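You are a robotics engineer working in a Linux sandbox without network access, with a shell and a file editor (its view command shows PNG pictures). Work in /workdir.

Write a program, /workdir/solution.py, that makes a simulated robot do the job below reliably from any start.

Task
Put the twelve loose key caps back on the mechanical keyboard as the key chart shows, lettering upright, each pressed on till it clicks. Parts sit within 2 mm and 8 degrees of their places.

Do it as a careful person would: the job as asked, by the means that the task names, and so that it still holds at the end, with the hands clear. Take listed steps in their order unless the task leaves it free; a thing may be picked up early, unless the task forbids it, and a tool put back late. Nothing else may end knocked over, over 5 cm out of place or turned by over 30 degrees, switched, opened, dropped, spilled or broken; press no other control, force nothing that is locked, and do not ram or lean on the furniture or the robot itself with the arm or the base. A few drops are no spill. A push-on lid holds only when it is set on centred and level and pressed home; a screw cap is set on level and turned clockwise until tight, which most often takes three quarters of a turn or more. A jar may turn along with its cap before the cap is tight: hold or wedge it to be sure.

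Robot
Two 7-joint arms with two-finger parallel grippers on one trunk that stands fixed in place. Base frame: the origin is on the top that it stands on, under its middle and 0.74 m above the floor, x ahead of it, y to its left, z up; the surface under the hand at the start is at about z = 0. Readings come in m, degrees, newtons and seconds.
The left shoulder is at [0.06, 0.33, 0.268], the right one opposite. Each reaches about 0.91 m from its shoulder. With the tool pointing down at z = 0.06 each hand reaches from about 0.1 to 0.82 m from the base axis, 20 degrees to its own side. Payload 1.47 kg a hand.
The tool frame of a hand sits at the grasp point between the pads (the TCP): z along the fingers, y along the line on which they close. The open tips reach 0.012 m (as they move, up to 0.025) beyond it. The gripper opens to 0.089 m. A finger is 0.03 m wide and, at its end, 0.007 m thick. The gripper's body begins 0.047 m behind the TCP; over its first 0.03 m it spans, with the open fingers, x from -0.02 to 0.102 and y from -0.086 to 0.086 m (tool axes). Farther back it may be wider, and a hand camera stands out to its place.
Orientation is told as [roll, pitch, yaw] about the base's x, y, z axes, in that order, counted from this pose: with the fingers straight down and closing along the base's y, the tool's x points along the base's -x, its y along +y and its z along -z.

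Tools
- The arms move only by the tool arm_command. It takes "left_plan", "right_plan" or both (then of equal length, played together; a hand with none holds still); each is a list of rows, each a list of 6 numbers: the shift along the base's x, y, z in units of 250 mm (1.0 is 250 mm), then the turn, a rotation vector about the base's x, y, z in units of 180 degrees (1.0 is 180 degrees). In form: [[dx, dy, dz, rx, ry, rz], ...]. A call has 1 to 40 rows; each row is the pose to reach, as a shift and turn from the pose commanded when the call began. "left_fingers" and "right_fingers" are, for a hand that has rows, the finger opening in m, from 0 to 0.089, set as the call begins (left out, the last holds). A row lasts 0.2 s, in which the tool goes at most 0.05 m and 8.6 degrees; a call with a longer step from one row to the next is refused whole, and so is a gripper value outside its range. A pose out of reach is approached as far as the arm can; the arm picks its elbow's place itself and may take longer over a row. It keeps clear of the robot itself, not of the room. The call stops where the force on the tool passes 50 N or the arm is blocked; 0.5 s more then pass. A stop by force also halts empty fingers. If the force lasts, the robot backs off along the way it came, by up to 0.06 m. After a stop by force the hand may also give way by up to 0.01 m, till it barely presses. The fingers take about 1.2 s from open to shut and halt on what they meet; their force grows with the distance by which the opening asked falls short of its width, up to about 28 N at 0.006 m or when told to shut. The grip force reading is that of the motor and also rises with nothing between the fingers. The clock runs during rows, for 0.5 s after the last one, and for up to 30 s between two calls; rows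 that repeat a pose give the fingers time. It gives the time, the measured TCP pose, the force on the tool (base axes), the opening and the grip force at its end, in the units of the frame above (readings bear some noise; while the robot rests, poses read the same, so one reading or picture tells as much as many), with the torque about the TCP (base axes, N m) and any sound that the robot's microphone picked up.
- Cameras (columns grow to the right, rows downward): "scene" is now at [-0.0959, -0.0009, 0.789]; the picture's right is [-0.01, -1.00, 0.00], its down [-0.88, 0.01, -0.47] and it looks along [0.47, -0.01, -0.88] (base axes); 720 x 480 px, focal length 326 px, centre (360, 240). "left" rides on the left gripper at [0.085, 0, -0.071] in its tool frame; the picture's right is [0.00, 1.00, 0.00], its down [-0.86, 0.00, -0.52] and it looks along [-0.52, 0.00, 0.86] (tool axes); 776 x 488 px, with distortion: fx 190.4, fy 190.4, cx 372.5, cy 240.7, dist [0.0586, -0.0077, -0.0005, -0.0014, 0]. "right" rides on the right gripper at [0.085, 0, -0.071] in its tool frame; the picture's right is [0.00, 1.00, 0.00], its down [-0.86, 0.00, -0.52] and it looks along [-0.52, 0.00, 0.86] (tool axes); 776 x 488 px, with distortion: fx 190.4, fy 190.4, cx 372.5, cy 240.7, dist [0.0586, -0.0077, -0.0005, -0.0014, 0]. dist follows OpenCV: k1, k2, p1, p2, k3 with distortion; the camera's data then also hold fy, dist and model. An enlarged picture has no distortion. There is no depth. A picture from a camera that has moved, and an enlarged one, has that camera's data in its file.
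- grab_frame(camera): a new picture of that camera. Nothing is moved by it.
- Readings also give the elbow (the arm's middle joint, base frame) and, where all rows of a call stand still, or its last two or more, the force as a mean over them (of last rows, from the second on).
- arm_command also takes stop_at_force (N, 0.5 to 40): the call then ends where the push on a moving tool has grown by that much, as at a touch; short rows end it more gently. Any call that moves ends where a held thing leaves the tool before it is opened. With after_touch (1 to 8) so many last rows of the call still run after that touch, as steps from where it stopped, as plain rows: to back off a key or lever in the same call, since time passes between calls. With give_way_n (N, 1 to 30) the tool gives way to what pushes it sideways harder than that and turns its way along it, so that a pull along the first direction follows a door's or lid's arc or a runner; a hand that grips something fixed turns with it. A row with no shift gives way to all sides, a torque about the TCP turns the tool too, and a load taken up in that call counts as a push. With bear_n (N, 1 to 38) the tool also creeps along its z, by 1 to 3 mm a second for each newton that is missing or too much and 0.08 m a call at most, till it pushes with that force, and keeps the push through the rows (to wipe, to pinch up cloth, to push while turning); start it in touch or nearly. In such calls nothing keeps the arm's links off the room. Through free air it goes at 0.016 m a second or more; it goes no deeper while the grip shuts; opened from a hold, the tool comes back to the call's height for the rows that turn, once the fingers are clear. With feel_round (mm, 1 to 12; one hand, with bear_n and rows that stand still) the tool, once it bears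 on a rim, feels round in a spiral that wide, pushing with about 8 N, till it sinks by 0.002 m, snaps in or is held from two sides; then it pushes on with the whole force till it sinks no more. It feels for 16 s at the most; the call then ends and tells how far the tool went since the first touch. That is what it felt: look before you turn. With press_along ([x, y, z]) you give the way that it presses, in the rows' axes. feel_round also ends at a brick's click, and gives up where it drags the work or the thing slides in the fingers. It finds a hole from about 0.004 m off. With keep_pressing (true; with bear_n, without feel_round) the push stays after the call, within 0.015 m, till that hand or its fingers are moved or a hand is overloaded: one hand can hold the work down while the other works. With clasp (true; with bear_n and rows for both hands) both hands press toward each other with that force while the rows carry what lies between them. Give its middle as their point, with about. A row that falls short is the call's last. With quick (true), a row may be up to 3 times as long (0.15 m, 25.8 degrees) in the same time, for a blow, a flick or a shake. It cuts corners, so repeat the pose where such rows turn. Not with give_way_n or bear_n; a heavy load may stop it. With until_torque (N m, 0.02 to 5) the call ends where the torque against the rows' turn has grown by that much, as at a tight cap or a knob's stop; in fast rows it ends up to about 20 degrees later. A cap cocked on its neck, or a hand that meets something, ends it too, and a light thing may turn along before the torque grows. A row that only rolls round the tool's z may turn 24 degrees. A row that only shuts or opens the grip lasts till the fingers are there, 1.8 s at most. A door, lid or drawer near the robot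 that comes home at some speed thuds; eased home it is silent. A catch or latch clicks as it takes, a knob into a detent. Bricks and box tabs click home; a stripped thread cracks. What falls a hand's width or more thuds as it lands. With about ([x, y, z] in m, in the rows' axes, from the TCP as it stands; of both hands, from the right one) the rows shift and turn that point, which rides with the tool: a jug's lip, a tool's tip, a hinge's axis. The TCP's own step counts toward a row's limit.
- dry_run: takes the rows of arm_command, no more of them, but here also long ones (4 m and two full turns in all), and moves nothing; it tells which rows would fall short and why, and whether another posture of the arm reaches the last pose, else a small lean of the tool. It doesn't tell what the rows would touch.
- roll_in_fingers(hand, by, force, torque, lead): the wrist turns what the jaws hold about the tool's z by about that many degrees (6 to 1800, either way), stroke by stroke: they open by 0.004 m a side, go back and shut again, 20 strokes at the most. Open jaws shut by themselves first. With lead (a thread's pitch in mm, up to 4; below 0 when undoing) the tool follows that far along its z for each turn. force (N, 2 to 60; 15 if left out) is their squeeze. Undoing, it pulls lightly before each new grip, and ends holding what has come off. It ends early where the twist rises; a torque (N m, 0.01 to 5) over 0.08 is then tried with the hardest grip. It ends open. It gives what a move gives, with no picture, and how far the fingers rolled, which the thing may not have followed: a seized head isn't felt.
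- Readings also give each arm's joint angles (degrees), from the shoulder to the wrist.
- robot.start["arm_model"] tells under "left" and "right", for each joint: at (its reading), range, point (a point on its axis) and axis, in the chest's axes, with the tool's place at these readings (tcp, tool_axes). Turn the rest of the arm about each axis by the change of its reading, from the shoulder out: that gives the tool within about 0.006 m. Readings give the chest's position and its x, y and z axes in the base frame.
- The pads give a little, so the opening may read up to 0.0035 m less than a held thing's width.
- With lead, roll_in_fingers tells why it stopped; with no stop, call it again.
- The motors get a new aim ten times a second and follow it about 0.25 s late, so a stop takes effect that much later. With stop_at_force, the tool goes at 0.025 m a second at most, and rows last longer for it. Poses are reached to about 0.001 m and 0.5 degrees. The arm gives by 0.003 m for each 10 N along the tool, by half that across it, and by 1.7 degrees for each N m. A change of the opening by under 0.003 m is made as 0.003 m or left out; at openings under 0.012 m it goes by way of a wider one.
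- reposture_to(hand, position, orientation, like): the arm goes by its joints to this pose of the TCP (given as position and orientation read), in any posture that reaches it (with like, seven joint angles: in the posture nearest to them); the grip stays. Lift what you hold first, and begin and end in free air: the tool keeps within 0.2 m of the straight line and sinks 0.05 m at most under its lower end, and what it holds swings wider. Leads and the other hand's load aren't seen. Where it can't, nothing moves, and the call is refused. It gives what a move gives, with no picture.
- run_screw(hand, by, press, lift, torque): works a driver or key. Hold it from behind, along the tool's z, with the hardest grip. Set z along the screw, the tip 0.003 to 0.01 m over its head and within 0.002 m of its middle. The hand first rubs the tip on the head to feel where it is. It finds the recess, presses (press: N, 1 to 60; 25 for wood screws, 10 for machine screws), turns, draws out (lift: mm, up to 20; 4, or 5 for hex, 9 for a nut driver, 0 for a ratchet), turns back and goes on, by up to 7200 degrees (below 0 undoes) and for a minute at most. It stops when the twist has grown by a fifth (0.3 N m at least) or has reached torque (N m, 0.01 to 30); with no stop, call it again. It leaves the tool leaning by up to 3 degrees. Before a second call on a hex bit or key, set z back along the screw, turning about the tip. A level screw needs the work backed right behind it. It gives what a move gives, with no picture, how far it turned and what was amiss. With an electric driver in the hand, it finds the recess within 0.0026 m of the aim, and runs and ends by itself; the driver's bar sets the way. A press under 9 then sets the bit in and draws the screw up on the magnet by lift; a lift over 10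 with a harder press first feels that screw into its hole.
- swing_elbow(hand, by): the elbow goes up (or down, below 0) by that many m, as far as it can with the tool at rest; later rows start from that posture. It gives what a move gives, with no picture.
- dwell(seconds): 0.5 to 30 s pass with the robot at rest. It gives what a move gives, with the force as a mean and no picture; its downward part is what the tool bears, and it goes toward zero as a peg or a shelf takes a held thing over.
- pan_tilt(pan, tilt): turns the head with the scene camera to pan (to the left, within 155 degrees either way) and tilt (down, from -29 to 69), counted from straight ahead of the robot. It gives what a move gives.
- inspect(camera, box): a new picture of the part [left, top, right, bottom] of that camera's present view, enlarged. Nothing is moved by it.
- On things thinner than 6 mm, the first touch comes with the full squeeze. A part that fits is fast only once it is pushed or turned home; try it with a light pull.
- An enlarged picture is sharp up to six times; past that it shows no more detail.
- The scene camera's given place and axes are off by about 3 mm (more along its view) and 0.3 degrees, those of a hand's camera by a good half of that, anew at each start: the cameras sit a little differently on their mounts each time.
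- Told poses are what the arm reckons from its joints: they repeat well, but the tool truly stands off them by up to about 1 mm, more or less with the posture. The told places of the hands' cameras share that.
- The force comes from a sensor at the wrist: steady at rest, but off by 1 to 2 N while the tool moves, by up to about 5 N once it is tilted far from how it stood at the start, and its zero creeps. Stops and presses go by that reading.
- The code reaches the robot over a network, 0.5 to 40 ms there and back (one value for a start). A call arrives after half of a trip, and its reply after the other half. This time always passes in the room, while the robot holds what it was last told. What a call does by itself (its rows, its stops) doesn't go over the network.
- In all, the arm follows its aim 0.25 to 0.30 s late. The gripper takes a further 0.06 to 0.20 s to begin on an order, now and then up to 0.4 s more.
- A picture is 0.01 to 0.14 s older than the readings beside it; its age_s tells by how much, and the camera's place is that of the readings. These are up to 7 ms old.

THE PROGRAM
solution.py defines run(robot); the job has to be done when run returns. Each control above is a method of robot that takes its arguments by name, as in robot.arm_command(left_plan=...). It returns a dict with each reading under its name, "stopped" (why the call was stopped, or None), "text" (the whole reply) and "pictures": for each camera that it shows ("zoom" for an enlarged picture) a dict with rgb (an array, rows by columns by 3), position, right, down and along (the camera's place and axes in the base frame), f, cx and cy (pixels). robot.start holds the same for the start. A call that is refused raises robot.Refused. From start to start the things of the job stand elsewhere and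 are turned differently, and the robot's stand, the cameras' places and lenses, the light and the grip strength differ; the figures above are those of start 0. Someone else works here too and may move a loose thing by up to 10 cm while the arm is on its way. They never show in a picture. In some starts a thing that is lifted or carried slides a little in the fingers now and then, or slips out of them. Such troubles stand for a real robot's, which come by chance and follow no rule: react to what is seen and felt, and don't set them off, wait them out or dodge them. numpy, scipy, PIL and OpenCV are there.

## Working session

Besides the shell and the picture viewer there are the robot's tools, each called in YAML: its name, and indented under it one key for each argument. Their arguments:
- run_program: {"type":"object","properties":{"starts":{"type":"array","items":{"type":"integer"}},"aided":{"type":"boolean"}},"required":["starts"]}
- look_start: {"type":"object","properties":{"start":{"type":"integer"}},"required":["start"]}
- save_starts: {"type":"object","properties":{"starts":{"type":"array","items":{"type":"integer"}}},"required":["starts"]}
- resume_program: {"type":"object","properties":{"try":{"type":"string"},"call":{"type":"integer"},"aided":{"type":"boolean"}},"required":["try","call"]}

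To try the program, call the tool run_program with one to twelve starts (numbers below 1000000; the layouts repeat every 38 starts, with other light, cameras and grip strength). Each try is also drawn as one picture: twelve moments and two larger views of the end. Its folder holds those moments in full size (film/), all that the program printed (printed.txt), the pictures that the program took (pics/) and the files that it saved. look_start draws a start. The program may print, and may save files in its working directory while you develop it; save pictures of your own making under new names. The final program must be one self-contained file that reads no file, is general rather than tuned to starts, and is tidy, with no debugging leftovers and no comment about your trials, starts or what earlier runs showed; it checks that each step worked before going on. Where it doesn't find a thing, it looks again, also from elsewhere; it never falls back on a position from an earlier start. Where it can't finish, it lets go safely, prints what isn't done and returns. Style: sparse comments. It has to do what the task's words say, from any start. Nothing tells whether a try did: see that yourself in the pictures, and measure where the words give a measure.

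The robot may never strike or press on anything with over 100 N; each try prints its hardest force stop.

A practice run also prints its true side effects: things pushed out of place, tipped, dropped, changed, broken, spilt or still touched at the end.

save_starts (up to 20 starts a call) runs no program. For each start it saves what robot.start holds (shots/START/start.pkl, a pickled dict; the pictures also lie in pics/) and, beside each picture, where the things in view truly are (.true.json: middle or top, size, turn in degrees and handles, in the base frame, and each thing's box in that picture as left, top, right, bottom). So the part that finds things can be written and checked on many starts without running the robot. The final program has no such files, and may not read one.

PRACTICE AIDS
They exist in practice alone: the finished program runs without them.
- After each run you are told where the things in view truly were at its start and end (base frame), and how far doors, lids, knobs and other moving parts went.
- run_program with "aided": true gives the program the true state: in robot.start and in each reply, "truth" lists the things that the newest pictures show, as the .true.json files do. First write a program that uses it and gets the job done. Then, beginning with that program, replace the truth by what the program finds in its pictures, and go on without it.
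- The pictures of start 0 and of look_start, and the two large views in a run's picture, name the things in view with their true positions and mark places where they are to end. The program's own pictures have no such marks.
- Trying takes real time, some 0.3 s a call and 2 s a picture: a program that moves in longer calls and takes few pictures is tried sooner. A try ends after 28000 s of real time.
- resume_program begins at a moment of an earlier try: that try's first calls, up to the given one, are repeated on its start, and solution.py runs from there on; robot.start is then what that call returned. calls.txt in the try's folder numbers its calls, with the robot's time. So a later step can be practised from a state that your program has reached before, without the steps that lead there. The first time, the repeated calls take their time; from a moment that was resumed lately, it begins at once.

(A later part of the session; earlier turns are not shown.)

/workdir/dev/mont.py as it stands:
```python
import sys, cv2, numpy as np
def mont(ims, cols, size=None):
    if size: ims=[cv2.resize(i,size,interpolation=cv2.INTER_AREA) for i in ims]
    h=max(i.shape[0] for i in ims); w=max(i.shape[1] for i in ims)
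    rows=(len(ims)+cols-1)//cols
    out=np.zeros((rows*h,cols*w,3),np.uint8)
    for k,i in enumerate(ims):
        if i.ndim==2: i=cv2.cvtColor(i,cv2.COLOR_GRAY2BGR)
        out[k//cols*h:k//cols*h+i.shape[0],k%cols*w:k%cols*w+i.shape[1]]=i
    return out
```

```bash
cd /workdir; cat src/p4_legend.py src/p5_survey.py src/p6_close.py
```

```text
# ---------------------------------------------------------------- reading the caps

# Outlines of the bold sans lettering, in hundredths of the type size.
GLYPHS = {
    "F": "57,69 7,69 7,0 21,0 21,25 56,25 56,36 21,36 21,58 57,58",
    "0": "25,70 18,68 13,65 8,58 4,43 4,26 7,13 13,4 23,-1 33,-1 43,4 49,14 52,29 52,42 49,56 45,63 40,67 35,69"
         " / 27,59 31,58 35,55 38,44 37,22 35,13 30,10 26,10 22,13 19,20 18,27 19,51 22,56",
    "1": "24,69 7,58 7,47 24,57 24,10 7,10 7,0 53,0 53,10 37,10 37,69",
    "2": "13,67 6,60 4,50 17,49 21,57 27,59 32,58 35,54 35,48 30,40 15,26 6,16 3,10 3,0 51,0 51,11 19,11 24,18"
         " 43,35 47,40 50,49 48,60 42,67 32,70 21,70",
    "3": "19,69 12,66 7,61 4,51 17,50 21,57 26,59 31,58 35,55 36,50 35,44 30,41 20,40 20,30 35,27 38,22 37,15"
         " 34,12 28,10 21,12 16,20 2,19 7,7 15,1 25,-1 38,0 48,6 52,15 52,22 49,28 45,32 38,35 44,38 48,43 50,48"
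         " 49,58 46,64 38,69 28,70",
    "4": "31,69 2,25 2,14 33,14 33,0 46,0 46,14 55,14 55,24 46,24 46,69 / 33,55 33,24 13,24",
    "5": "7,69 4,31 17,31 24,35 30,35 36,31 38,22 35,14 29,10 22,11 18,14 16,19 3,18 5,10 10,4 18,0 29,-1 39,1"
         " 46,6 51,13 53,24 51,33 45,41 38,45 26,46 18,42 19,58 48,58 48,69",
    "6": "24,70 15,66 7,56 4,44 4,25 7,12 13,4 20,0 33,-1 43,3 49,9 52,19 51,32 45,41 36,45 25,44 17,39 18,48"
         " 21,55 27,59 33,58 37,52 50,54 46,63 40,68 34,70"
         " / 26,34 34,32 38,25 38,19 36,14 33,11 29,10 22,13 18,21 19,29 22,33",
    "7": "4,69 4,58 38,58 22,32 15,11 14,0 28,0 32,22 40,39 51,58 51,69",
    "8": "20,69 10,64 5,56 5,49 10,39 15,36 9,32 5,27 3,21 3,13 7,6 15,1 23,-1 38,0 46,5 51,13 52,21 51,26 48,31"
         " 40,36 48,43 50,48 50,55 47,63 39,68 31,70 / 24,30 32,30 37,26 37,15 32,9 24,9 18,13 17,23 19,28"
         " / 26,60 32,59 36,54 36,45 34,42 29,40 22,42 19,47 20,56 22,59",
    "9": "30,70 19,69 11,65 7,60 4,50 4,42 6,35 9,30 13,26 19,24 27,24 38,29 36,17 30,10 23,10 17,17 5,15 6,10"
         " 11,4 15,1 22,-1 35,0 42,5 49,14 52,28 51,46 47,59 40,67"
         " / 26,59 31,58 34,56 37,47 36,38 28,34 22,36 19,39 18,45 19,54 23,58",
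}
INK_CELL, INK_SIZE = 0.00005, 401
TOP = UP * CAP_HEIGHT


def grid(xs, ys, z=0.0):
    x, y = np.meshgrid(xs, ys)
    return np.dstack([x, y, np.full_like(x, z)])


def span(half, step):
    return np.arange(-round(half / step), round(half / step) + 1) * step


def standardise(values):
    values = values - values.mean(-1, keepdims=True)
    return values / (norm(values)[..., None] + 1e-6)


@functools.cache
def ink_map(number, blur):
    outlines, advance = [], 0
    for letter in f"F{number}":
        for outline in GLYPHS[letter].split("/"):
            outlines.append(np.array([point.split(",") for point in outline.split()], float) + [advance, 0])
        advance += 61.1 if letter == "F" else 55.6
    heights = np.concatenate(outlines)[:, 1]
    scale = min(0.00687 / np.ptp(heights), 0.0119 / advance)
    middle = [advance / 2, (heights.max() + heights.min()) / 2]
    fine = [(((outline - middle) * scale + [0, 0.00067]) / INK_CELL + INK_SIZE / 2) * 4 - 0.5 for outline in outlines]
    image = cv2.fillPoly(np.zeros((INK_SIZE * 4,) * 2, np.float32), [np.rint(x).astype(np.int32) for x in fine], 1)
    image = cv2.resize(image, (INK_SIZE,) * 2, interpolation=cv2.INTER_AREA)
    return cv2.GaussianBlur(image, (0, 0), blur / INK_CELL)


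def ink_at(number, blur, points):
    cells = np.moveaxis(points[..., 1::-1], -1, 0) / INK_CELL + INK_SIZE // 2
    return ndimage.map_coordinates(ink_map(number, round(blur, 4)), cells, order=1)


@functools.cache
def legend_bank():
    """Every legend at every turn, on a disc of half-millimetre cells."""
    points = grid(span(0.0065, 0.0005), span(0.0065, 0.0005))
    inside, yaws = norm(points) < 0.0066, np.arange(0, 360, 10)
    bank = [[ink_at(number, 0.0004, points[inside] @ turn("z", yaw)) for yaw in yaws] for number in NUMBERS]
    return inside, yaws, standardise(np.array(bank, np.float32))


@dataclass
class Reading:
    number: int
    pose: Pose
    score: float
    lead: float = 0.0


def align(view, pose, points, shades, slack):
    """Moves a pattern, within its slack (mm and degrees, own axes), till it lies on the picture's."""
    points = points.reshape(-1, 3)
    free = np.diag(np.array(slack, float))[np.nonzero(slack)]
    u, v = standardise(points[:, :2].T)
    shadows = np.linalg.qr(np.transpose([u ** i * v ** j for i in range(3) for j in range(4) if i + j < 4]))[0]

    def level(values):
        return standardise(values - shadows @ (values @ shadows))

    shades = level(shades.ravel())

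    def moved(x):
        by = x @ free
        return pose * Pose(by[:3] / 1000, Rotation.from_rotvec(by[3:], degrees=True).as_matrix())

    def misfit(x):
        return np.r_[level(np.sqrt(view.shade(moved(x).world(points)))) - shades, 0.01 * x]

    def slope(x):
        return np.array([(misfit(x + d) - misfit(x - d)) / 0.04 for d in 0.02 * np.eye(len(x))]).T

    fit = least_squares(misfit, np.zeros(len(free)), slope, method="lm", xtol=1e-3, ftol=1e-3, max_nfev=30)
    return moved(fit.x), 1 - (fit.fun[:len(shades)] ** 2).sum() / 2


def fit_legend(view, pose, number, slack=(3, 3, 0, 0, 0, 10)):
    grain = view.grain(pose.world(TOP))
    step = max(0.00015, 0.6 * grain)
    points = grid(span(0.0062, step), span(0.005, step) + 0.0006)
    top, score = align(view, pose.shifted(pose.R @ TOP), points, -ink_at(number, max(0.0001, 0.8 * grain), points), slack)
    return Reading(number, top.shifted(-top.R @ TOP), score)


def read_cap(view, guess, reach=0.005):
    """The legend that shows best in the plane of the guessed cap's top, within reach of its middle."""
    inside, yaws, bank = legend_bank()
    steps = span(reach + 0.0065, 0.0005)
    fine = (steps[:, None] + span(0.00017, 0.00017)).ravel()
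    patch = cv2.resize(view.sample(guess.world(grid(fine, fine, CAP_HEIGHT)), view.gray), (len(steps),) * 2,
                       interpolation=cv2.INTER_AREA)
    ink = 1 - patch / (cv2.morphologyEx(patch, cv2.MORPH_CLOSE, disc(3)) + 3)
    windows = np.lib.stride_tricks.sliding_window_view(ink, inside.shape)[:, :, inside]
    scores = np.tensordot(bank, standardise(windows), (2, 2)) * np.minimum(windows.std(-1) / 0.06, 1)
    best = scores.reshape(len(NUMBERS), -1).max(1)
    readings = []
    for n in np.argsort(-best)[:4]:
        if best[n] > max(0.5, best.max() - 0.12):
            k, row, column = np.unravel_index(scores[n].argmax(), scores[n].shape)
            x, y = steps[np.array([column, row]) + len(inside) // 2]
            readings.append(fit_legend(view, guess * Pose.flat(x, y, yaws[k]), NUMBERS[n]))
    readings.sort(key=lambda reading: -reading.score)
    if not readings or readings[0].score < 0.72:
        return None
    readings[0].lead = readings[0].score - readings[1].score if len(readings) > 1 else 0.1
    return readings[0]


# ---------------------------------------------------------------- finding things on the desk

# Keys in pitches: row's middle, from, to, brightness.
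KEYS = [(y, 0, 15, 0.6) for y in (1.2, 0.2, -0.8, -1.8, -2.8)] + [
    (1.2, 0, 13, 1), (0.2, 1.5, 13.5, 1), (-0.8, 1.75, 12.75, 1), (-1.8, 2.25, 12.25, 1), (-2.8, 3.75, 10, 1),
    (2.8, 0, 1, 1), (-1.8, 16.25, 17.25, 1)] + [(y, 15.25, 18.25, 1) for y in (2.8, 1.2, 0.2, -2.8)]


def blueness(view):
    rgb = cv2.GaussianBlur(view.rgb.astype(np.float32), (0, 0), 0.7) + 4
    return np.log(rgb[..., 2] / rgb[..., 0])


def desk_tint(view):
    points = grid(span(0.3, 0.01) + 0.3, span(0.55, 0.01))
    values = view.sample(points, blueness(view))[view.shows(points)]
    return np.median(values[np.abs(values - np.percentile(values, 85)) < 0.1])


def disc(radius):
    return cv2.getStructuringElement(cv2.MORPH_ELLIPSE, (2 * radius + 1,) * 2)


def unhidden(eye, points, balls):
    """Which points no ball hides from the eye."""
    middles, radius = balls
    towards, far = middles - eye, norm(middles - eye)
    keep = far > radius + 0.012
    towards, edge = (towards / far[:, None])[keep], np.sqrt(1 - (radius[keep] / far[keep]) ** 2)
    rays = (points - eye).reshape(-1, 3).astype(np.float32)
    rays /= norm(rays)[:, None]
    clear = [(part @ towards.T.astype(np.float32) < edge).all(1) for part in np.array_split(rays, len(rays) // 4000 + 1)]
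    return np.concatenate(clear).reshape(points.shape[:-1])


def unblocked(eye, points, room):
    """Which points neither the keyboard nor the chart hides from the eye."""
    rays = (eye - points) / (eye[2] - points[..., 2:])
    heights = (0.002, 0.012, 0.025, 0.05, 0.08, 0.11, 0.14, 0.16, 0.172)
    return np.all([room.to_things(points + rays * height) > 0.003 for height in heights if height < eye[2]], 0)


class Sight:
    """A plain picture of the desk, with what the robot hid of it."""

    def __init__(self, view, tint, balls):
        self.view, self.balls = view, balls
        self.off_desk = tint - blueness(view)

    def open(self, points):
        seen = self.view.shows(points)
        seen[seen] = unhidden(self.view.eye.p, points[seen], self.balls)
        return seen

    def desk(self, points):
        return (np.abs(self.view.sample(points, self.off_desk)) < 0.13) & self.view.shows(points)

    def bare(self, points):
        """Whether nothing but the desk shows at all these points."""
        return bool(self.view.shows(points).all() and (self.view.sample(points, self.off_desk) < 0.07).all())

    def spots(self, room):
        """Places of the small things that lie on the desk."""
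        points = cv2.resize(room.cells(), None, fx=2, fy=2, interpolation=cv2.INTER_LINEAR) + TOP / 2
        off = np.clip(self.view.sample(points, self.off_desk), 0, 0.3)
        small = cv2.GaussianBlur(cv2.morphologyEx(off, cv2.MORPH_TOPHAT, disc(8)), (0, 0), 2)
        peaks = (small == cv2.dilate(small, disc(6))) & (small > 0.06)
        points = points[peaks][np.argsort(-small[peaks])]
        return points[self.open(points) & unblocked(self.view.eye.p, points, room) & room.on_desk(points)]


def measure_desk(room, sights):
    """Takes the desk's far and side edges as walls."""
    points = room.cells()
    desk = cv2.morphologyEx(np.any([sight.desk(points) for sight in sights], 0).astype(np.uint8),
                            cv2.MORPH_OPEN, disc(2))
    xs, ys = points[desk.sum(1) > 12, 0, 0], points[0, desk.sum(0) > 12, 1]
    if not len(xs) or not len(ys):
        raise Trouble("the desk is not in view")
    room.desk = np.array([[xs.min(), ys.min()], [xs.max(), ys.max()]])


def scan(image, pattern, cell, middle, yaws):
    """Where the pattern matches best in a square top view round this middle: score and pose."""
    best, half = (-1.0, None), (len(image) - 1) / 2
    for yaw in yaws:
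        turned = cv2.warpAffine(image, cv2.getRotationMatrix2D((half, half), float(yaw), 1), image.shape)
        scores = cv2.matchTemplate(turned, pattern, cv2.TM_CCOEFF_NORMED)
        _, score, _, corner = cv2.minMaxLoc(scores)
        if score > best[0]:
            offset = (corner + (np.array(pattern.shape[::-1]) - 1) / 2 - half) * cell
            best = score, Pose.flat(*middle[:2], yaw) * Pose.flat(*offset, 0)
    return best


def keyboard_pattern(cell):
    points = grid(span(0.178, cell), span(0.068, cell), KEY_TOP - 0.003)
    x, y = points[..., 0] / PITCH + 9.125, points[..., 1] / PITCH
    shades, soft = np.zeros(x.shape, np.float32), max(cell, 0.005) / PITCH
    for row, begin, end, level in KEYS:
        inside = np.minimum(np.minimum(x - begin, end - x), 0.52 - np.abs(y - row))
        shades = np.maximum(shades, level * np.clip(inside / soft + 0.4, 0, 1))
    return points, shades.astype(np.float32)


def fit_keyboard(view, guess):
    points, shades = keyboard_pattern(0.002)
    return align(view, guess, points, shades, (10, 10, 0, 0, 0, 4))


def find_keyboard(views, middle, reach):
    """Score, pose and view of the best match within reach of this middle."""
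    cell, found = 0.006, []
    points = grid(span(reach, cell) + middle[0], span(reach, cell) + middle[1], KEY_TOP)
    grain = np.random.default_rng(0).normal(0, 6, points.shape[:2]).astype(np.float32)
    for view in views:
        image = view.sample(points, cv2.GaussianBlur(view.gray, (0, 0), 1)) + grain
        _, guess = scan(image, keyboard_pattern(cell)[1], cell, middle, range(0, 360, 5))
        pose, score = fit_keyboard(view, guess)
        found.append((score, pose, view))
    return max(found, key=lambda match: match[0])


def covered(room, sights, points):
    """1 where something covers the desk in every sight, -1 where the desk shows, 0 where it is hidden."""
    seen = [sight.open(points) & unblocked(sight.view.eye.p, points, room) for sight in sights]
    desk = np.any([sight.desk(points) for sight in sights], 0)
    return np.where(desk, -1, np.any(seen, 0)).astype(np.float32)


def find_chart(room, sights):
    """The tent card behind the keyboard, by the front and the ends of its foot."""
    cell, middle = 0.003, room.keyboard.world([0, 0.25, 0])
    room.chart = None
    points = grid(span(0.42, cell) + middle[0], span(0.42, cell) + middle[1])
    image = np.where(room.to_keyboard(points) < 0.02, -1, covered(room, sights, points)).astype(np.float32)
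    foot = grid(span(CHART[0] / 2 + 0.03, cell), span(0.03, cell))
    pattern = np.float32((np.abs(foot[..., 0]) < CHART[0] / 2) & (foot[..., 1] > 0))
    score, front = scan(cv2.GaussianBlur(image, (0, 0), 1), pattern, cell, middle, room.keyboard.yaw + span(40, 1))
    if score > 0.75:
        room.chart = front * Pose.flat(0, CHART[1] / 2, 0)
    return score


def map_clutter(room, sights):
    points = room.cells()
    room.clutter = None
    things = (covered(room, sights, points) > 0) & room.on_desk(points) & (room.to_things(points) > 0.015)
    things = cv2.morphologyEx(things.astype(np.uint8), cv2.MORPH_OPEN, disc(4))
    room.clutter = np.minimum(cv2.distanceTransform(1 - things, cv2.DIST_L2, 5) * room.CELL, 1)


# ---------------------------------------------------------------- close looks with a hand's camera

# Outline of a finger in mm, y from its pad: end, end, outward.
FINGER_EDGES = [
    ((14.4, 3, 24.4), (14.4, 6.6, 24.4), (0, 0, 1.5)),
    ((14.4, 7.5, 22.6), (14.4, 7.5, 7.6), (0, 1, 0)),
    ((14.4, 8.2, 5.8), (14.4, 10.4, 5.8), (0, 0, 1.5)),
    ((14.4, 11.5, 3.6), (14.4, 11.5, -3.4), (0, 1, 0)),
    ((10.4, 0, 24.1), (-7.6, 0, 24.1), (0, -1, 0)),
]


def finger_outline(width):
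    """Points on both fingers' edges and their outward directions, in the tool's axes."""
    points = np.concatenate([np.linspace(a, b, 8) for a, b, _ in FINGER_EDGES]) / 1000 + [0, width / 2, 0]
    outward = np.repeat([edge[2] for edge in FINGER_EDGES], 8, 0)
    return np.r_[points, points * [1, -1, 1]], np.r_[outward, outward * [1, -1, 1]]


def camera_error(view, tool, width):
    """How far the camera stands from its supposed place, by the fingers, and the share of their outline seen."""
    points, outward = finger_outline(width)
    points, outward, error = tool.world(points), outward @ tool.R.T, np.zeros(3)
    for reach, step, gap, gain in ((0.008, 0.0008, 0.0007, 3), (0.001, 0.0002, 0.0002, 0.3),
                                   (0.0002, 0.00005, 0.00012, 0.3)):
        errors = error + np.array(list(itertools.product(span(reach, step), repeat=3)))
        seen = points - errors[:, None]
        dark = view.shade(points - error - 0.001 * outward).mean() + 10
        contrast = (view.shade(seen + gap * outward) - view.shade(seen - gap * outward)) / dark
        best = np.tanh(gain * contrast).sum(1).argmax()
        error = errors[best]
    return error, (contrast[best] > 0.08).mean()


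def slot_pose(keyboard, number):
    return keyboard * Pose.flat(SLOT_X[number - 1], ROW_Y, 0, SEAT_Z)


def find_stems(view, keyboard):
    """Middles of the red switch stems that show along the F row, in the keyboard's axes."""
    cell = float(np.clip(view.grain(keyboard.world([0, ROW_Y, SLIDER_Z])), 0.0002, 0.0003))
    local = grid(span(0.17, cell), span(0.025, cell) + ROW_Y, SLIDER_Z)
    points = keyboard.world(local)
    rgb = cv2.GaussianBlur(view.sample(points).astype(np.float32), (0, 0), 1)
    shown = view.shows(points)
    red = (rgb[..., 0] - np.maximum(rgb[..., 1], rgb[..., 2]) > 0.25 * rgb[..., 0] + 4) & shown
    red = cv2.morphologyEx(red.astype(np.uint8), cv2.MORPH_CLOSE, disc(round(0.001 / cell)))
    labels, count = ndimage.label(ndimage.binary_fill_holes(red))
    cut = set(labels[cv2.erode(shown.astype(np.uint8), disc(1), borderValue=0) == 0])
    stems = []
    for label, box in enumerate(ndimage.find_objects(labels), 1):
        blob = local[box][labels[box] == label]
        if label not in cut and 28e-6 < len(blob) * cell ** 2 < 75e-6 and 0.006 < np.ptp(blob[:, 0]) < 0.011:
            stems.append(blob.mean(0))
    return np.reshape(stems, (-1, 3))


def fit_row(view, keyboard, empty):
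    """The keyboard's pose by the stems in view, and the numbers of their slots; None if they don't fit."""
    stems = find_stems(view, keyboard)
    rays = keyboard.world(stems) - view.eye.p
    steep = norm(rays[:, :2]) < -0.85 * rays[:, 2]
    stems, rays = stems[steep], rays[steep]
    numbers = np.abs(stems[:, :1] - SLOT_X).argmin(1) + 1
    slots = np.c_[SLOT_X[numbers - 1], np.tile([ROW_Y, SLIDER_Z], (len(numbers), 1))]
    if not len(stems) or not set(numbers) <= set(empty) or norm(stems - slots).max() > 0.008:
        return None
    pivot = Pose(slots.mean(0) * [1, 1, 0], np.eye(3))

    def moved(x):
        return keyboard * pivot * Pose.flat(x[0] * 0.005, x[1] * 0.005, x[3] * 0.5, x[2] * 0.001) * pivot.inverse()

    def misfit(x):
        to_slots = moved(x).world(slots) - view.eye.p
        return np.r_[(to_slots - rays * to_slots[:, 2:] / rays[:, 2:])[:, :2].ravel() / 0.00015, x]

    fit = least_squares(misfit, np.zeros(4))
    return (moved(fit.x), set(numbers)) if np.abs(fit.fun[:-4]).max() < 6 else None
```

```bash
cd /workdir; cat src/p9_job.py
```

```text
# ---------------------------------------------------------------- the job

NUDGES = np.array([(0, 0, 0), (1.4, 0, 0), (-1.4, 0, 0), (0, 1.4, 0), (0, -1.4, 0), (2.6, 0, 0), (-2.6, 0, 0)]) / 1000
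ON_STEM = 0.0036  # a cap that stays higher than this over its seat has missed the stem


class Job:
    def __init__(self, robot):
        self.rig, self.room = Rig(robot), Room()
        self.caps, self.seated, self.failures = [], set(), Counter()
        self.tints, self.calibration = {}, dict.fromkeys(HANDS, 0.0)
        self.rows = {}  # the keyboard's pose as each hand last saw it
        self.parked, self.barred = set(), {hand: [] for hand in HANDS}
        self.held = None

    # -- moving about

    def space(self, hand, width=None, but=None, laden=False):
        caps = [cap.pose.world(TOP / 2) for cap in self.caps if cap is not but]
        return Space(self.rig.arms[hand], self.room, width or self.rig.width(hand), self.rig.body(hand), caps, laden,
                     self.barred[hand])

    def holds(self, hand):
        return self.held is not None and self.held.hand == hand

    def check(self, stopped):
        if self.held and (self.rig.width(self.held.hand) < 0.008 or "left the tool" in str(stopped)):
            lost, self.held = self.held, None
            note("  DROP at", self.rig.pose(lost.hand).p, self.rig.width(lost.hand), stopped, self.rig.state.get("heard"))
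            raise Trouble(f"F{lost.number} slipped out of the fingers")
        if stopped:
            raise Trouble(stopped)

    def travel(self, hand, q, goal=None):
        rig, arm = self.rig, self.rig.arms[hand]
        route = self.space(hand, laden=self.holds(hand)).route(rig.joints(hand), q)
        if route is None:
            raise Trouble(f"no clear way for the {hand} arm")
        self.parked.discard(hand)
        legs = [leg for a, b in zip([rig.joints(hand)] + route, route) for leg in arm.legs(a, b)]
        for leg in legs:
            self.check(rig.reposture(hand, leg, goal if leg is legs[-1] else None))
        note("  travel", hand, len(route), len(legs), "off", np.abs(rig.joints(hand) - q).max().round(1), "t", rig.state["t"])

    def park(self, hand):
        if hand not in self.parked:
            self.travel(hand, PARK * self.rig.arms[hand].sign)
            self.parked.add(hand)

    def approach(self, visit):
        """Brings the hand over its goal; a posture that does not lead on to it is not tried again."""
        hand = visit.hand
        self.park(HANDS[hand == "left"])
        self.barred[hand].append(visit.q)
        self.travel(hand, visit.q, visit.above)
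        if not self.rig.reaches(hand, visit.goal):
            raise Trouble(f"the {hand} hand cannot go on from there")
        self.barred[hand].pop()

    def nearest(self, options):
        return min(options, key=lambda visit: visit.cost + effort(self.rig.joints(visit.hand), visit.q))

    def back_off(self):
        """Lifts the working hand clear; only a cap that is known to be held goes with it."""
        rig = self.rig
        for hand in set(HANDS) - self.parked:
            if not self.holds(hand) and 0.005 < rig.width(hand) < RELEASE - 0.003:
                rig.grip(hand, RELEASE)
            tool = rig.pose(hand)
            if tool.p[2] < 0.11:
                rig.move(hand, standing_off(tool), step=0.008, stop_at_force=6)
            if not self.holds(hand):
                rig.grip(hand, OPEN)

    # -- looking round

    def sight(self, name):
        view = self.rig.look(name)
        if name not in self.tints:
            self.tints[name] = desk_tint(view)
        return Sight(view, self.tints[name], self.rig.balls())

    def calibrate(self, hand):
        rig = self.rig
        if self.calibration[hand] < 0.95:
            tool, width = rig.pose(hand), rig.width(hand)
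            error, share = camera_error(rig.look_at(hand, tool.world(finger_outline(width)[0])), tool, width)
            if share > max(self.calibration[hand], 0.6):
                rig.mounts[hand].p += error @ tool.R
                self.calibration[hand] = share
                note("  mount", hand, rig.mounts[hand].p * 1000, share)

    def begin(self):
        rig = self.rig
        rig.turn_head(0, 62)
        measure_desk(self.room, [self.sight("scene")])
        for hand in HANDS:
            self.check(rig.shift(hand, UP * max(0.36 - rig.pose(hand).p[2], 0), rest=4, fingers=OPEN))
        for hand in HANDS:
            self.park(hand)
            self.calibrate(hand)

    def survey(self):
        room = self.room
        for hand in HANDS:
            self.park(hand)
        sights = {name: self.sight(name) for name in ("scene",) + HANDS}
        everywhere = list(sights.values())
        measure_desk(room, everywhere)
        score, keyboard, _ = find_keyboard([sight.view for sight in everywhere], [0.3, 0], 0.8)
        if score < 0.6:
            raise Trouble("the keyboard is not in view")
        room.keyboard, self.rows = keyboard, dict.fromkeys(HANDS, keyboard)
        chart = find_chart(room, everywhere)
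        map_clutter(room, everywhere)
        self.caps = []
        self.read_spots(sights)
        note("survey", score, room.keyboard.p, room.keyboard.yaw, chart, sorted((c.number or 0, round(float(c.score), 2)) for c in self.caps))

    def read_spots(self, sights):
        """Adds the caps that these sights show, reading each in an enlarged picture."""
        spots = {name: sight.spots(self.room) for name, sight in sights.items()}
        fresh = []
        for point in np.concatenate(list(spots.values())):
            near = grid(span(0.006, 0.003), span(0.006, 0.003)) + point
            known = any(norm(cap.pose.p[:2] - point[:2]) < 0.016 for cap in self.caps + fresh)
            if not known and not any(sight.bare(near) for sight in sights.values()):
                fresh.append(Cap(Pose.flat(*point[:2], 0)))
        self.caps += fresh
        for name, sight in sights.items():
            views = []
            for cap in fresh:
                middle = cap.pose.world(TOP)
                if cap.score > 0.93 or not len(spots[name]) or norm(spots[name] - middle).min() > 0.016:
                    continue
                if sight.view.grain(middle) > 0.0052:
                    continue
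                around = grid(span(0.016, 0.016), span(0.016, 0.016)) + middle
                views = [view for view in views if view.shows(around).all()] + views
                if not views or not views[0].shows(around).all():
                    views.insert(0, self.rig.look_at(name, around))
                self.take_reading(cap, read_cap(views[0], Pose.flat(*middle[:2], 0), 0.008))

    def take_reading(self, cap, reading):
        if reading and reading.score + min(reading.lead, 0.04) > cap.score:
            cap.pose, cap.number, cap.score = reading.pose, reading.number, reading.score + min(reading.lead, 0.04)

    # -- choosing what to do

    def neighbours(self, number):
        """The sides on which a seated cap stands right next to this one's slot."""
        return [side for side in (-1, 1) if number + side in self.seated and (number + side - 1) // 4 == (number - 1) // 4]

    def leaves_gap(self, number):
        return not self.neighbours(number) and any((other - 1) // 4 == (number - 1) // 4 for other in self.seated)

    def square_grips(self, number):
        """Grips for seating; the wide pads keep off a seated neighbour."""
        return [Grip(side, offset=-0.005 * sum(self.neighbours(number))) for side in (0, 180)]

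    def picks(self, hand, cap, grips, thorough=False):
        """(grip, visit) for each way to take this cap with one of these grips."""
        found = []
        for opening in {grip.opening for grip in grips}:
            alike = [grip for grip in grips if grip.opening == opening]
            poses = [cap.pose * grip.tool() for grip in alike]
            found += [(alike[visit.index], visit)
                      for visit in visits(hand, self.space(hand, opening, but=cap), poses, thorough=thorough)]
        return found

    def seats(self, hand, number, tools, thorough=False):
        """Visits to a cap's slot for these poses of the tool in the cap's axes."""
        poses = [slot_pose(self.rows[hand], number) * tool for tool in tools]
        return visits(hand, self.space(hand, RELEASE), [pose.shifted(UP * 0.012) for pose in poses],
                      [pose.shifted(UP * STAND_OFF) for pose in poses], thorough)

    def direct_plans(self, hand, cap):
        """(cost, cap, grip, visit) for taking this cap straight to its slot."""
        grips, start = self.square_grips(cap.number), self.rig.joints(hand)
        picks = self.picks(hand, cap, grips)
        seats = self.seats(hand, cap.number, [grip.tool() for grip in grips]) if picks else []
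        return [(pick.cost + seat.cost + effort(pick.q, seat.q) + 0.5 * effort(start, pick.q)
                 + 120 * (hand in self.parked), cap, grip, pick)
                for grip, pick in picks for seat in seats if pick.index == seat.index]

    def other_plans(self, cap):
        """Plans for taking this cap to where it can be gripped better."""
        plans = []
        for level, (grips, enough) in enumerate(zip(OTHER_GRIPS, (200, 450, np.inf))):
            plans += [(visit.cost + grip.cost + 0.3 * effort(self.rig.joints(hand), visit.q), cap, grip, visit)
                      for hand in HANDS for grip, visit in self.picks(hand, cap, grips, level > 0)]
            if any(plan[0] < enough for plan in plans):
                break
        return plans

    def choose(self):
        """The next cap, its grip and the visit that picks it up."""
        ranks = {cap: self.failures[cap.number] + 2.5 * self.leaves_gap(cap.number) for cap in self.caps
                 if cap.number and cap.number not in self.seated and self.failures[cap.number] < 10}
        for rank in sorted(set(ranks.values())):
            caps = [cap for cap in ranks if ranks[cap] == rank]
            plans = [plan for cap in caps for hand in HANDS for plan in self.direct_plans(hand, cap) if plan[0] < 700]
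            for cap in caps:
                plans = plans or self.other_plans(cap)
            if plans:
                return min(plans, key=lambda plan: plan[0])[1:]
        return None

    # -- picking up and putting down

    def examine(self, hand, cap):
        """Reads the cap from just above it; false if it is not the one that was expected."""
        view = self.rig.look_at(hand, cap.pose.world(TOP))
        reading = read_cap(view, cap.pose, 0.009)
        note("  examine", reading and f"{reading.number} {reading.score:.3f} {reading.lead:.3f} "
             f"{((reading.pose.p - cap.pose.p) * 1000).round(1)} {wrap(reading.pose.yaw - cap.pose.yaw):.1f}")
        if reading is None or reading.score < 0.88 or reading.lead < 0.02:
            self.caps.remove(cap)
            self.read_spots({hand: self.sight(hand)})
            return False
        expected = reading.number == cap.number and abs(wrap(reading.pose.yaw - cap.pose.yaw)) < 10
        cap.pose, cap.number, cap.score = reading.pose, reading.number, 1.0
        return expected

    def pick(self, cap, grip, visit):
        rig, hand = self.rig, visit.hand
        if abs(rig.width(hand) - grip.opening) > 0.002:
            self.check(rig.shift(hand, UP * 0.02 * (rig.pose(hand).p[2] < 0.12)))
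            rig.grip(hand, grip.opening)
        self.approach(visit)
        if grip.opening < 0.04:
            self.calibrate(hand)
        if not self.examine(hand, cap):
            return
        at = cap.pose * grip.tool()
        near = at.shifted(-0.012 * at.R[:, 2])
        self.check(rig.move(hand, near, step=0.012))
        self.check(rig.settle(hand, near, 0.0005))
        self.check(rig.shift(hand, at.p - near.p, step=0.004, stop_at_force=6))
        self.check(rig.settle(hand, at, 0.0005))
        rig.grip(hand, 0)
        note("  gripped", rig.width(hand), rig.state[hand + "_grasp_force"], ((rig.pose(hand).p - at.p) * 1000).round(1))
        pose = self.look_in_hand(Hold(hand, cap.number, rig.pose(hand).inverse() * (cap.pose * Pose.flat(0, 0, grip.skew))))
        if not 0.012 < rig.width(hand) < 0.0195 or pose is None:
            raise Trouble(f"F{cap.number} is not between the fingers")
        self.caps.remove(cap)
        self.held = Hold(hand, cap.number, pose)
        self.check(rig.move(hand, standing_off(at), step=0.008))

    def look_in_hand(self, hold):
        """How the cap sits in the fingers, by its legend; None if that doesn't show."""
        tool = self.rig.pose(hold.hand)
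        guess = tool * hold.pose
        view = self.rig.look_at(hold.hand, guess.world(TOP))
        reading = read_cap(view, guess, 0.007)
        note("  in hand", *([reading.number, round(reading.score, 3), "p", (tool.local(reading.pose.p) * 1000).round(1),
             "r", rotvec(tool.R.T @ reading.pose.R @ hold.pose.R.T).round(1)[2]] if reading else []), "w", self.rig.width(hold.hand))
        if reading is None or reading.score < 0.8 or reading.number != hold.number:
            return None
        return tool.inverse() * reading.pose

    def still_held(self):
        """Whether the cap sits in the fingers as it did when it was gripped."""
        before, now = self.held.pose, self.look_in_hand(self.held)
        return now is not None and norm(now.p - before.p) < 0.0008 and angle(now.R @ before.R.T) < 3

    def put_down(self):
        rig, hold, hand = self.rig, self.held, self.held.hand
        visit, pose = self.resting_place(hold)
        self.approach(visit)
        at = pose * hold.pose.inverse()
        self.check(rig.move(hand, at.shifted(UP * 0.012), step=0.012))
        rig.move(hand, at.shifted(-UP * 0.001), step=0.0012, stop_at_force=3)
        note("  put down", pose.p, pose.yaw, ((rig.pose(hand).p - at.p) * 1000).round(1), bool(rig.state["stopped"]))
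        rig.grip(hand, OPEN)
        self.held = None
        self.caps.append(Cap(pose, hold.number))
        self.check(rig.move(hand, standing_off(at).shifted(UP * 0.005), step=0.01))

    def resting_place(self, hold):
        """A free place on the desk from which the held cap can go straight to its slot."""
        rig, room, hand = self.rig, self.room, hold.hand
        points = room.cells()[::6, ::6].reshape(-1, 3)
        others = [other.pose.p for other in self.caps]
        free = room.on_desk(points, 0.08) & (room.to_things(points) > 0.05) & (norm(points) > 0.15)
        free &= np.all([norm(points - other) > 0.05 for other in others], 0)
        free &= np.all([norm(points - arm.shoulder * [1, 1, 0]) > 0.2 for arm in rig.arms.values()], 0)
        points = points[free]
        slot = slot_pose(room.keyboard, hold.number).p
        points = points[np.argsort(norm(points - rig.pose(hand).p) + 0.7 * norm(points - slot))]
        tools = [grip.tool() for grip in self.square_grips(hold.number)]
        seats = {taker: self.seats(taker, hold.number, tools) for taker in HANDS}
        for batch in np.array_split(points[:160], 20):
            places = [Pose.flat(*point[:2], yaw) for point in batch[::2] for yaw in range(0, 360, 30)]
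            poses = [place * hold.pose.inverse() for place in places]
            puts = visits(hand, self.space(hand, OPEN), poses, thorough=hold.pose.R[2, 2] > -0.9)
            onward = np.full(len(places), np.inf)
            for taker in HANDS:
                poses = [place * tool for place in places for tool in tools]
                for pick in visits(taker, self.space(taker, OPEN), poses):
                    for seat in seats[taker]:
                        if seat.index == pick.index % 2:
                            cost = pick.cost + seat.cost + 0.5 * effort(pick.q, seat.q) + 100 * (taker != hand)
                            onward[pick.index // 2] = min(onward[pick.index // 2], cost)
            costs = [put.cost + effort(rig.joints(hand), put.q) + onward[put.index] for put in puts]
            if costs and np.isfinite(min(costs)):
                put = puts[np.argmin(costs)]
                return put, places[put.index]
        raise Trouble("no free place to put a cap down")

    # -- seating

    def look_at_row(self, hand, number):
        rig = self.rig
        for _ in range(3):
            stem = slot_pose(self.rows[hand], number).p
            below = np.r_[rig.camera(hand).eye.p[:2], SLIDER_Z]
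            view = rig.look_at(hand, [stem + 0.2 * (stem - below), below + 0.3 * (below - stem)])
            fit = fit_row(view, self.rows[hand], set(NUMBERS) - self.seated)
            if fit is None or number not in fit[1]:
                break
            note("  row", sorted(map(int, fit[1])), ((slot_pose(fit[0], number).p - stem) * 1000).round(1), round(fit[0].p[2] * 1000, 1), round(fit[0].yaw, 2))
            self.rows[hand] = fit[0]
            if norm(slot_pose(fit[0], number).p - stem) < 0.0015:
                return
        raise Trouble(f"the stem for F{number} is not where it was")

    def carry(self):
        """Takes the held cap to its slot, or to where it can be gripped better."""
        hold = self.held
        square = abs(hold.pose.R[1, 1]) > 0.99 and hold.pose.R[2, 2] < -0.99
        seats = self.seats(hold.hand, hold.number, [hold.pose.inverse()]) if square else []
        if seats:
            self.approach(self.nearest(seats))
            if self.seat():
                return
            self.failures[hold.number] += 1
        self.put_down()

    def push(self, hand, home, probe, most):
        """Presses down in small steps till it clicks; gives whether it did, and the height left over home."""
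        rig = self.rig
        start = home.shifted(UP * 0.009)
        self.check(rig.shift(hand, start.p - rig.pose(hand).p, step=0.004, stop_at_force=5))
        self.check(rig.settle(hand, start, 0.0003))
        zero, clicked, trace = rig.force(hand), False, []
        for _ in range(24):
            force, off = rig.force(hand) - zero, rig.pose(hand).p - home.p
            trace.append(f"{off[2] * 1000:.1f}:{force[2]:.0f}")
            if clicked or force[2] > (probe if off[2] > ON_STEM else most) or off[2] < -0.004:
                break
            aside = 0.0001 * force if force[2] > 2 else -0.6 * off
            stopped = rig.shift(hand, np.r_[aside[:2], -0.0015], step=0.001, rest=1)
            clicked = "snap" in str(rig.state.get("heard"))
            if stopped:
                break
        note("  push", clicked, " ".join(trace), "xy", (off * 1000)[:2].round(1), "F", force.round(1), rig.width(hand))
        rig.move(hand, rig.pose(hand), step=0.003)
        return clicked, off[2]

    def seat(self):
        """Sets the held cap on its stem; false if it is still in the hand."""
        rig, hold, hand = self.rig, self.held, self.held.hand
        offset = hold.pose.inverse().p[0]
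        rubbed = sum(side * offset > -0.004 for side in self.neighbours(hold.number))
        for nudge in NUDGES:
            self.look_at_row(hand, hold.number)
            slot = slot_pose(self.rows[hand], hold.number)
            home = slot.shifted(slot.R @ nudge) * hold.pose.inverse()
            self.check(rig.move(hand, home.shifted(UP * 0.02), step=0.012))
            self.check(rig.settle(hand, home.shifted(UP * 0.02), 0.0005))
            steady = self.still_held()
            note("  seat", hold.number, "nb", self.neighbours(hold.number), "rubbed", rubbed, "nudge", nudge[:2] * 1000, steady)
            clicked, height = self.push(hand, home, 7 + 9 * rubbed, 30) if steady else (False, np.inf)
            if clicked or -0.004 < height < ON_STEM:
                rig.grip(hand, RELEASE)
                self.held = None
                self.check(rig.move(hand, home.shifted(UP * STAND_OFF), step=0.01))
                if not clicked:
                    self.press_home(hand, hold.number)
                self.seated.add(hold.number)
                self.confirm(hand, hold.number)
                return True
            self.check(rig.move(hand, home.shifted(UP * STAND_OFF), step=0.006, stop_at_force=5))
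            if not steady:
                break
        return False

    def on_slot(self, hand, number):
        slot = slot_pose(self.rows[hand], number)
        reading = read_cap(self.rig.look_at(hand, slot.world(TOP)), slot, 0.004)
        note("  on slot", reading and f"{reading.number} {reading.score:.3f} {(slot.local(reading.pose.p) * 1000).round(1)} {wrap(reading.pose.yaw - slot.yaw):.1f}")
        return (reading is not None and reading.number == number and norm(reading.pose.p - slot.p) < 0.003
                and abs(wrap(reading.pose.yaw - slot.yaw)) < 8)

    def confirm(self, hand, number):
        if not self.on_slot(hand, number):
            self.seated.discard(number)
            raise Trouble(f"F{number} is not on its stem")

    def press_home(self, hand, number):
        """Presses a cap that stands on its stem with an edge of the shut fingertips."""
        rig = self.rig
        self.confirm(hand, number)
        turns = [turn("z", side) @ TOOL_DOWN @ turn("y", lean) for side in (0, 180) for lean in (10, -10)]
        tools = [Pose(TOP - R @ [-0.0145 * np.sign(R[2, 0]), 0, TIP - 0.0007], R) for R in turns]
        options = self.seats(hand, number, tools)
        if not options:
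            raise Trouble(f"F{number} is out of the fingertips' reach")
        visit = self.nearest(options)
        rig.grip(hand, 0)
        self.approach(visit)
        clicked, height = self.push(hand, slot_pose(self.rows[hand], number) * tools[visit.index], 12, 41)
        self.check(rig.move(hand, visit.above, step=0.01))
        rig.grip(hand, RELEASE)
        if not clicked and height > 0.001:
            raise Trouble(f"F{number} does not click")

    # -- the whole job

    def step(self):
        if self.held:
            return self.carry()
        plan = self.choose()
        if plan is None:
            raise Trouble("caps are missing")
        cap, grip, visit = plan
        note(f"F{cap.number}", cap.pose.p, round(cap.pose.yaw), grip, visit.hand, visit.q.round(), round(visit.cost))
        self.pick(cap, grip, visit)

    def run(self):
        self.begin()
        stale, troubles = True, 0
        for _ in range(100):
            if len(self.seated) == len(NUMBERS) or troubles > 8:
                break
            try:
                if stale:
                    self.back_off()
                    self.survey()
                    stale = False
                self.step()
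            except Trouble as trouble:
                print(trouble)
                stale, troubles = True, troubles + 1
        self.back_off()
        for hand in HANDS:
            try:
                self.park(hand)
            except Trouble as trouble:
                print(trouble)
        print("seated", len(self.seated), "missing", sorted(set(NUMBERS) - self.seated), "troubles", troubles)


def run(robot):
    Job(robot).run()
```

```bash
cd /workdir; cat dev/build.py dev/harness.py dev/load.py dev/at.py dev/v1.py; ls dev runs | head -150
```

```text
# build.py [exp=file] [resume=RUN:CALL] [final]
import sys,glob,re,pickle,zlib,base64,ast
a=dict(x.split('=') if '=' in x else (x,1) for x in sys.argv[1:])
s=''.join(open(p).read() for p in sorted(glob.glob('/workdir/src/p?_*.py')))
if 'final' in a:
    t=ast.parse(s); L=s.split('\n')
    for n in ast.walk(t):
        if isinstance(n,ast.Expr) and isinstance(n.value,ast.Call) and getattr(n.value.func,'id','')=='note':
            for i in range(n.lineno-1,n.end_lineno): L[i]=None
    s='\n'.join(l for l in L if l is not None)
else:
    s=s.replace('print(trouble)','print("TROUBLE", str(trouble)[:80]); note("TROUBLE", trouble)')
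    s+=open('/workdir/dev/harness.py').read()
    if 'exp' in a: s+='\n\n'+open('/workdir/dev/'+a['exp']).read()
    if 'resume' in a:
        run,call=a['resume'].split(':'); f=open(glob.glob(f'/workdir/runs/{run}/states.pkl')[0],'rb'); got=None
        try:
            while True:
                z=pickle.load(f)
                if pickle.loads(zlib.decompress(z))[0]==int(call): got=z
        except EOFError: pass
        s=s.replace('RESUME = None',f'RESUME = {base64.b64encode(got)!r}')
ast.parse(s); open('/workdir/solution.py','w').write(s); print(s.count('\n'),'lines')


# ======== practice harness
import pickle, base64, zlib, time
np.set_printoptions(precision=4, suppress=True, linewidth=250)
CALLS = [0]; SERIAL = [0]


def note(*words):
    with open("notes.txt", "a") as f:
        print(*[np.round(w, 4) if isinstance(w, (float, np.ndarray)) else w for w in words], file=f)


class Counting:
    def __init__(self, robot):
        self._r, self.start, self.Refused = robot, robot.start, robot.Refused

    def __getattr__(self, name):
        f = getattr(self._r, name)

        def call(**k):
            r = f(**k)
            CALLS[0] += 1
            if name in ("arm_command", "reposture_to"):
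                h = k.get("hand") or ("left" if "left_plan" in k else "right")
                with open("moves.txt", "a") as log:
                    print(CALLS[0], r["t"], name[:3], h[0], (np.array(k[h + "_plan"][-1][:3]) * 250).round(1) if name == "arm_command" else "", "at", np.array(r[h + "_position"]),
                          np.array(r[h + "_orientation"]), "F", np.array(r[h + "_force"]), "w", r[h + "_width"], np.round(r[h + "_joint angles"]).astype(int), r.get("heard") or "", (r["stopped"] or "")[:200], file=log)
            return r
        return call


def freeze(x, memo):
    if type(x).__name__ in globals() and type(x) is globals()[type(x).__name__] and hasattr(x, "__dict__") and not isinstance(x, dict):
        if id(x) not in memo:
            memo[id(x)] = d = {"__class__": type(x).__name__}
            d.update({k: freeze(v, memo) for k, v in x.__dict__.items() if k not in ("robot", "gray", "shapes") and not (k == "rgb" and not KEEP_RGB[0])})
        return memo[id(x)]
    if type(x) is dict:
        return {k: freeze(v, memo) for k, v in x.items() if k not in ("pictures", "truth")}
    if type(x) in (list, tuple):
        return type(x)(freeze(v, memo) for v in x)
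    return x


def thaw(x, memo):
    if type(x) is dict and "__class__" in x:
        if id(x) not in memo:
            memo[id(x)] = o = object.__new__(globals()[x["__class__"]])
            o.__dict__.update({k: thaw(v, memo) for k, v in x.items() if k != "__class__"})
            if x["__class__"] == "Arm":
                o.shapes = {}
        return memo[id(x)]
    if type(x) is dict:
        return {k: thaw(v, memo) for k, v in x.items()}
    if type(x) in (list, tuple):
        return type(x)(thaw(v, memo) for v in x)
    return x


KEEP_RGB = [False]


def dump(name, x, rgb=False):
    KEEP_RGB[0] = rgb
    with open(name, "ab") as f:
        pickle.dump(zlib.compress(pickle.dumps(freeze(x, {})), 1), f)


_placed, _read_cap, _step, _reposture, _back_off = Rig.placed, read_cap, Job.step, Rig.reposture, Job.back_off


def placed(self, name, view):
    SERIAL[0] += 1
    view.serial, view.call, view.name = SERIAL[0], CALLS[0], name
    view = _placed(self, name, view)
    dump("views.pkl", view)
    return view


def read_cap(view, guess, reach=0.005):
    r = _read_cap(view, guess, reach)
    dump("reads.pkl", (view, guess, reach, r))
    return r


def step(self):
    note("@", CALLS[0], "t", self.rig.state["t"])
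    dump("states.pkl", (CALLS[0], self))
    return _step(self)


def back_off(self):
    note("@", CALLS[0], "t", self.rig.state["t"], "back off")
    dump("states.pkl", (CALLS[0], self))
    return _back_off(self)


def reposture(self, hand, q, goal=None, splits=3):
    if splits < 3:
        note("  SPLIT @", CALLS[0], splits, hand, self.joints(hand).round().tolist(), q.round().tolist())
    return _reposture(self, hand, q, goal, splits)


Rig.placed, Job.step, Rig.reposture, Job.back_off = placed, step, reposture, back_off
RESUME = None


def run(robot):
    robot = Counting(robot)
    if RESUME:
        CALLS[0], job = thaw(pickle.loads(zlib.decompress(base64.b64decode(RESUME))), {})
        job.rig.robot = robot
        Job.begin = lambda self: None
    else:
        job = Job(robot)
    (experiment if "experiment" in globals() else Job.run)(job)
import pickle,glob,json,sys,os,zlib
sys.path.insert(0,'/workdir/dev')
exec(''.join(open(p).read() for p in sorted(glob.glob('/workdir/src/p?_*.py'))))
_h=open('/workdir/dev/harness.py').read()
exec(_h[_h.index('def freeze'):_h.index('KEEP_RGB = [')])
import time
from mont import mont
np.set_printoptions(precision=4,suppress=True,linewidth=200)
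def note(*a): pass
def views(run):
    out=[]
    for e in pickle.load(open(glob.glob(f'/workdir/runs/{run}*/log.pkl')[0],'rb')):
        v=View.__new__(View); v.rgb=e['rgb']; v.eye=Pose(*e['eye']); v.focal=e['focal']; v.centre=e['centre']; v.lens=e['lens']; v.size=np.array(v.rgb.shape[1::-1])
        v.tag=e['tag']; v.hand=e['hand']; v.tool=e['tool'] and Pose(*e['tool']); v.width=e['width']; out.append(v)
    return out
def save(name,im): cv2.imwrite(name,im[...,::-1] if im.ndim==3 else im)
def pic(run,n,kind='zoom'):
    base=glob.glob(f'/workdir/runs/{run}*/pics/{n:03d}_{kind}.png')[0]
    d=json.load(open(base[:-3]+'json')); d['rgb']=cv2.imread(base)[...,::-1]
    return View(d)
def records(run,name):
    f=open(glob.glob(f'/workdir/runs/{run}/{name}.pkl')[0],'rb'); out=[]
    try:
        while True: out.append(thaw(pickle.loads(zlib.decompress(pickle.load(f))),{}))
    except EOFError: return out
_files={}
def fill(run,v):
    import at
    if run not in _files:
        calls,files=at.pics(run); _files[run]=dict(zip([int(c[0]) for c in calls][::-1],files[::-1]))
    v.file=_files[run][v.call]; v.rgb=np.ascontiguousarray(cv2.imread(v.file)[...,::-1]); return v
# pictures taken near a robot time: at.py run t0 t1
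import sys,glob,re,cv2,os
sys.path.insert(0,'/workdir/dev')
from mont import mont
def pics(run):
    d=glob.glob(f'/workdir/runs/{run}')[0]
    calls=[l.split() for l in open(d+'/calls.txt') if l[0].isdigit()]
    calls=[c for c in calls if c[3] in ('inspect','grab_frame')]
    files=[f for f in sorted(glob.glob(d+'/pics/*.png'),key=lambda f:int(os.path.basename(f).split('_')[0])) if not os.path.basename(f).startswith('000')]
    return calls,files
if __name__=='__main__':
    ims=[]
    for a in sys.argv[1:]:
        run,t0,t1=a.split(':')
        calls,files=pics(run)
        k=len(files)-len(calls)
        for c,f in zip(calls,files[k:]):
            if float(t0)<=float(c[1])<=float(t1):
                print(c[:2],os.path.basename(f)); im=cv2.imread(f); cv2.putText(im,os.path.basename(f)[:-4],(5,20),0,.7,(0,255,255),2); ims.append(im)
    cv2.imwrite('/tmp/a.png',mont(ims,2 if len(ims)<=4 else 3,None if len(ims)<=4 else (582,366)))
# offline: plan the picks of all caps near the robot's body in all layouts
exec(open('/workdir/dev/load.py').read())
os.chdir('/workdir/dev'); from lay import things
class Fake:
    def __init__(s,st): s.start=st
def make(s):
    job=Job(Fake(pickle.load(open(f'/workdir/shots/{s}/start.pkl','rb')))); T=things(s); room=job.room
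    ch=[t for t in T if t['name']=='key chart']; kb=[t for t in T if t['name']=='mechanical keyboard']
    if kb: room.keyboard=Pose.flat(*kb[0]['centre'][:2],-90)
    else: room.keyboard=find_keyboard(list(job.rig.plain.values()),[.3,0],.8)[1]
    if ch: room.chart=Pose.flat(*ch[0]['centre'][:2],ch[0]['yaw'])
    k=room.keyboard.p; room.desk=np.array([[k[0]-.365,k[1]-.58],[k[0]+.45,1.14]])
    room.clutter=np.maximum(box_distance(room.cells(),[k[0]-.12,k[1]+.52,-1],[k[0]+.4,k[1]+1,1]),0)
    job.rows=dict.fromkeys(HANDS,room.keyboard); job.parked=set(HANDS)
    for h in HANDS: job.rig.state[h+'_joint angles']=list(PARK*job.rig.arms[h].sign); job.rig.state[h+'_width']=.03
    job.caps=[Cap(Pose.flat(*t['centre'][:2],t['yaw']),None) for t in T if t['name']=='key cap']
    return job
if __name__=='__main__':
  for s in map(int,sys.argv[1:]):
    job=make(s)
    for cap in job.caps:
        p=cap.pose.p[:2]; d=min(norm(p-[.06,.33]),norm(p-[.06,-.33]),norm(p)+.01)
        if d>.112: continue
        cap.number=6; t=time.time()
        try: _,g,v=job.choose() or (_ for _ in ()).throw(Trouble("none"))
        except Trouble as e: print(s,p,e); cap.number=None; job.failures.clear(); continue
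        cap.number=None; t1=time.time()
        sp=job.space(v.hand,g.opening); r=sp.route(job.rig.joints(v.hand),v.q)
        print(s,p,round(d*1000),v.hand[0],(g.side,g.lean,g.skew,g.offset,g.opening),v.q.round().astype(int),round(v.cost),'route',r and len(r),'t %.1f %.1f'%(t1-t,time.time()-t1),flush=True)
dev:
a.png
at.py
b1.py
b2.py
b3.py
b4.py
b5.py
body0.py
bound.pkl
bound2.pkl
build.py
c1.py
e1.py
e2.py
e3.py
e4.py
e5.py
e6.py
e7.py
f1.py
f2.py
f3.py
g1.py
g2.py
g3.py
g4.py
h1.py
harness.py
ink.pkl
k0.py
kin0.py
lay.png
lay.py
load.py
m0.png
m1.png
m2.png
m3.png
mk.py
mont.py
n1.py
o1.py
ov.py
ov2.py
r1.py
r2.py
r3.py
r4.py
r5.py
r6.py
r7.py
r8.py
reach.py
s1.py
truthlib.py
v1.py
v2.py
v3.py
x1.py
x2.py
x3.py
x4.py
xlib.py

runs:
003_start8
004_start0
005_start0
006_start0
007_start0
008_start0
009_start26
010_start13
011_start37
012_start37
013_start0
013_start21
013_start3
014_start11
014_start12
014_start17
014_start22
014_start26
014_start27
014_start30
014_start33
014_start34
014_start35
014_start5
014_start8
015_start37
016_start37
017_start37
018_start17
018_start29
018_start33
018_start37
019_start33
019_start34
019_start5
019_start8
020_start5
021_start5
022_start5
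023_start5
024_start34
024_start5
024_start8
025_start33
026_start33
027_start16
028_start30
028_start34
028_start5
028_start8
029_start5
030_start5
031_start5
032_start5
033_start5
034_start0
034_start12
034_start25
034_start27
034_start32
034_start35
034_start5
```

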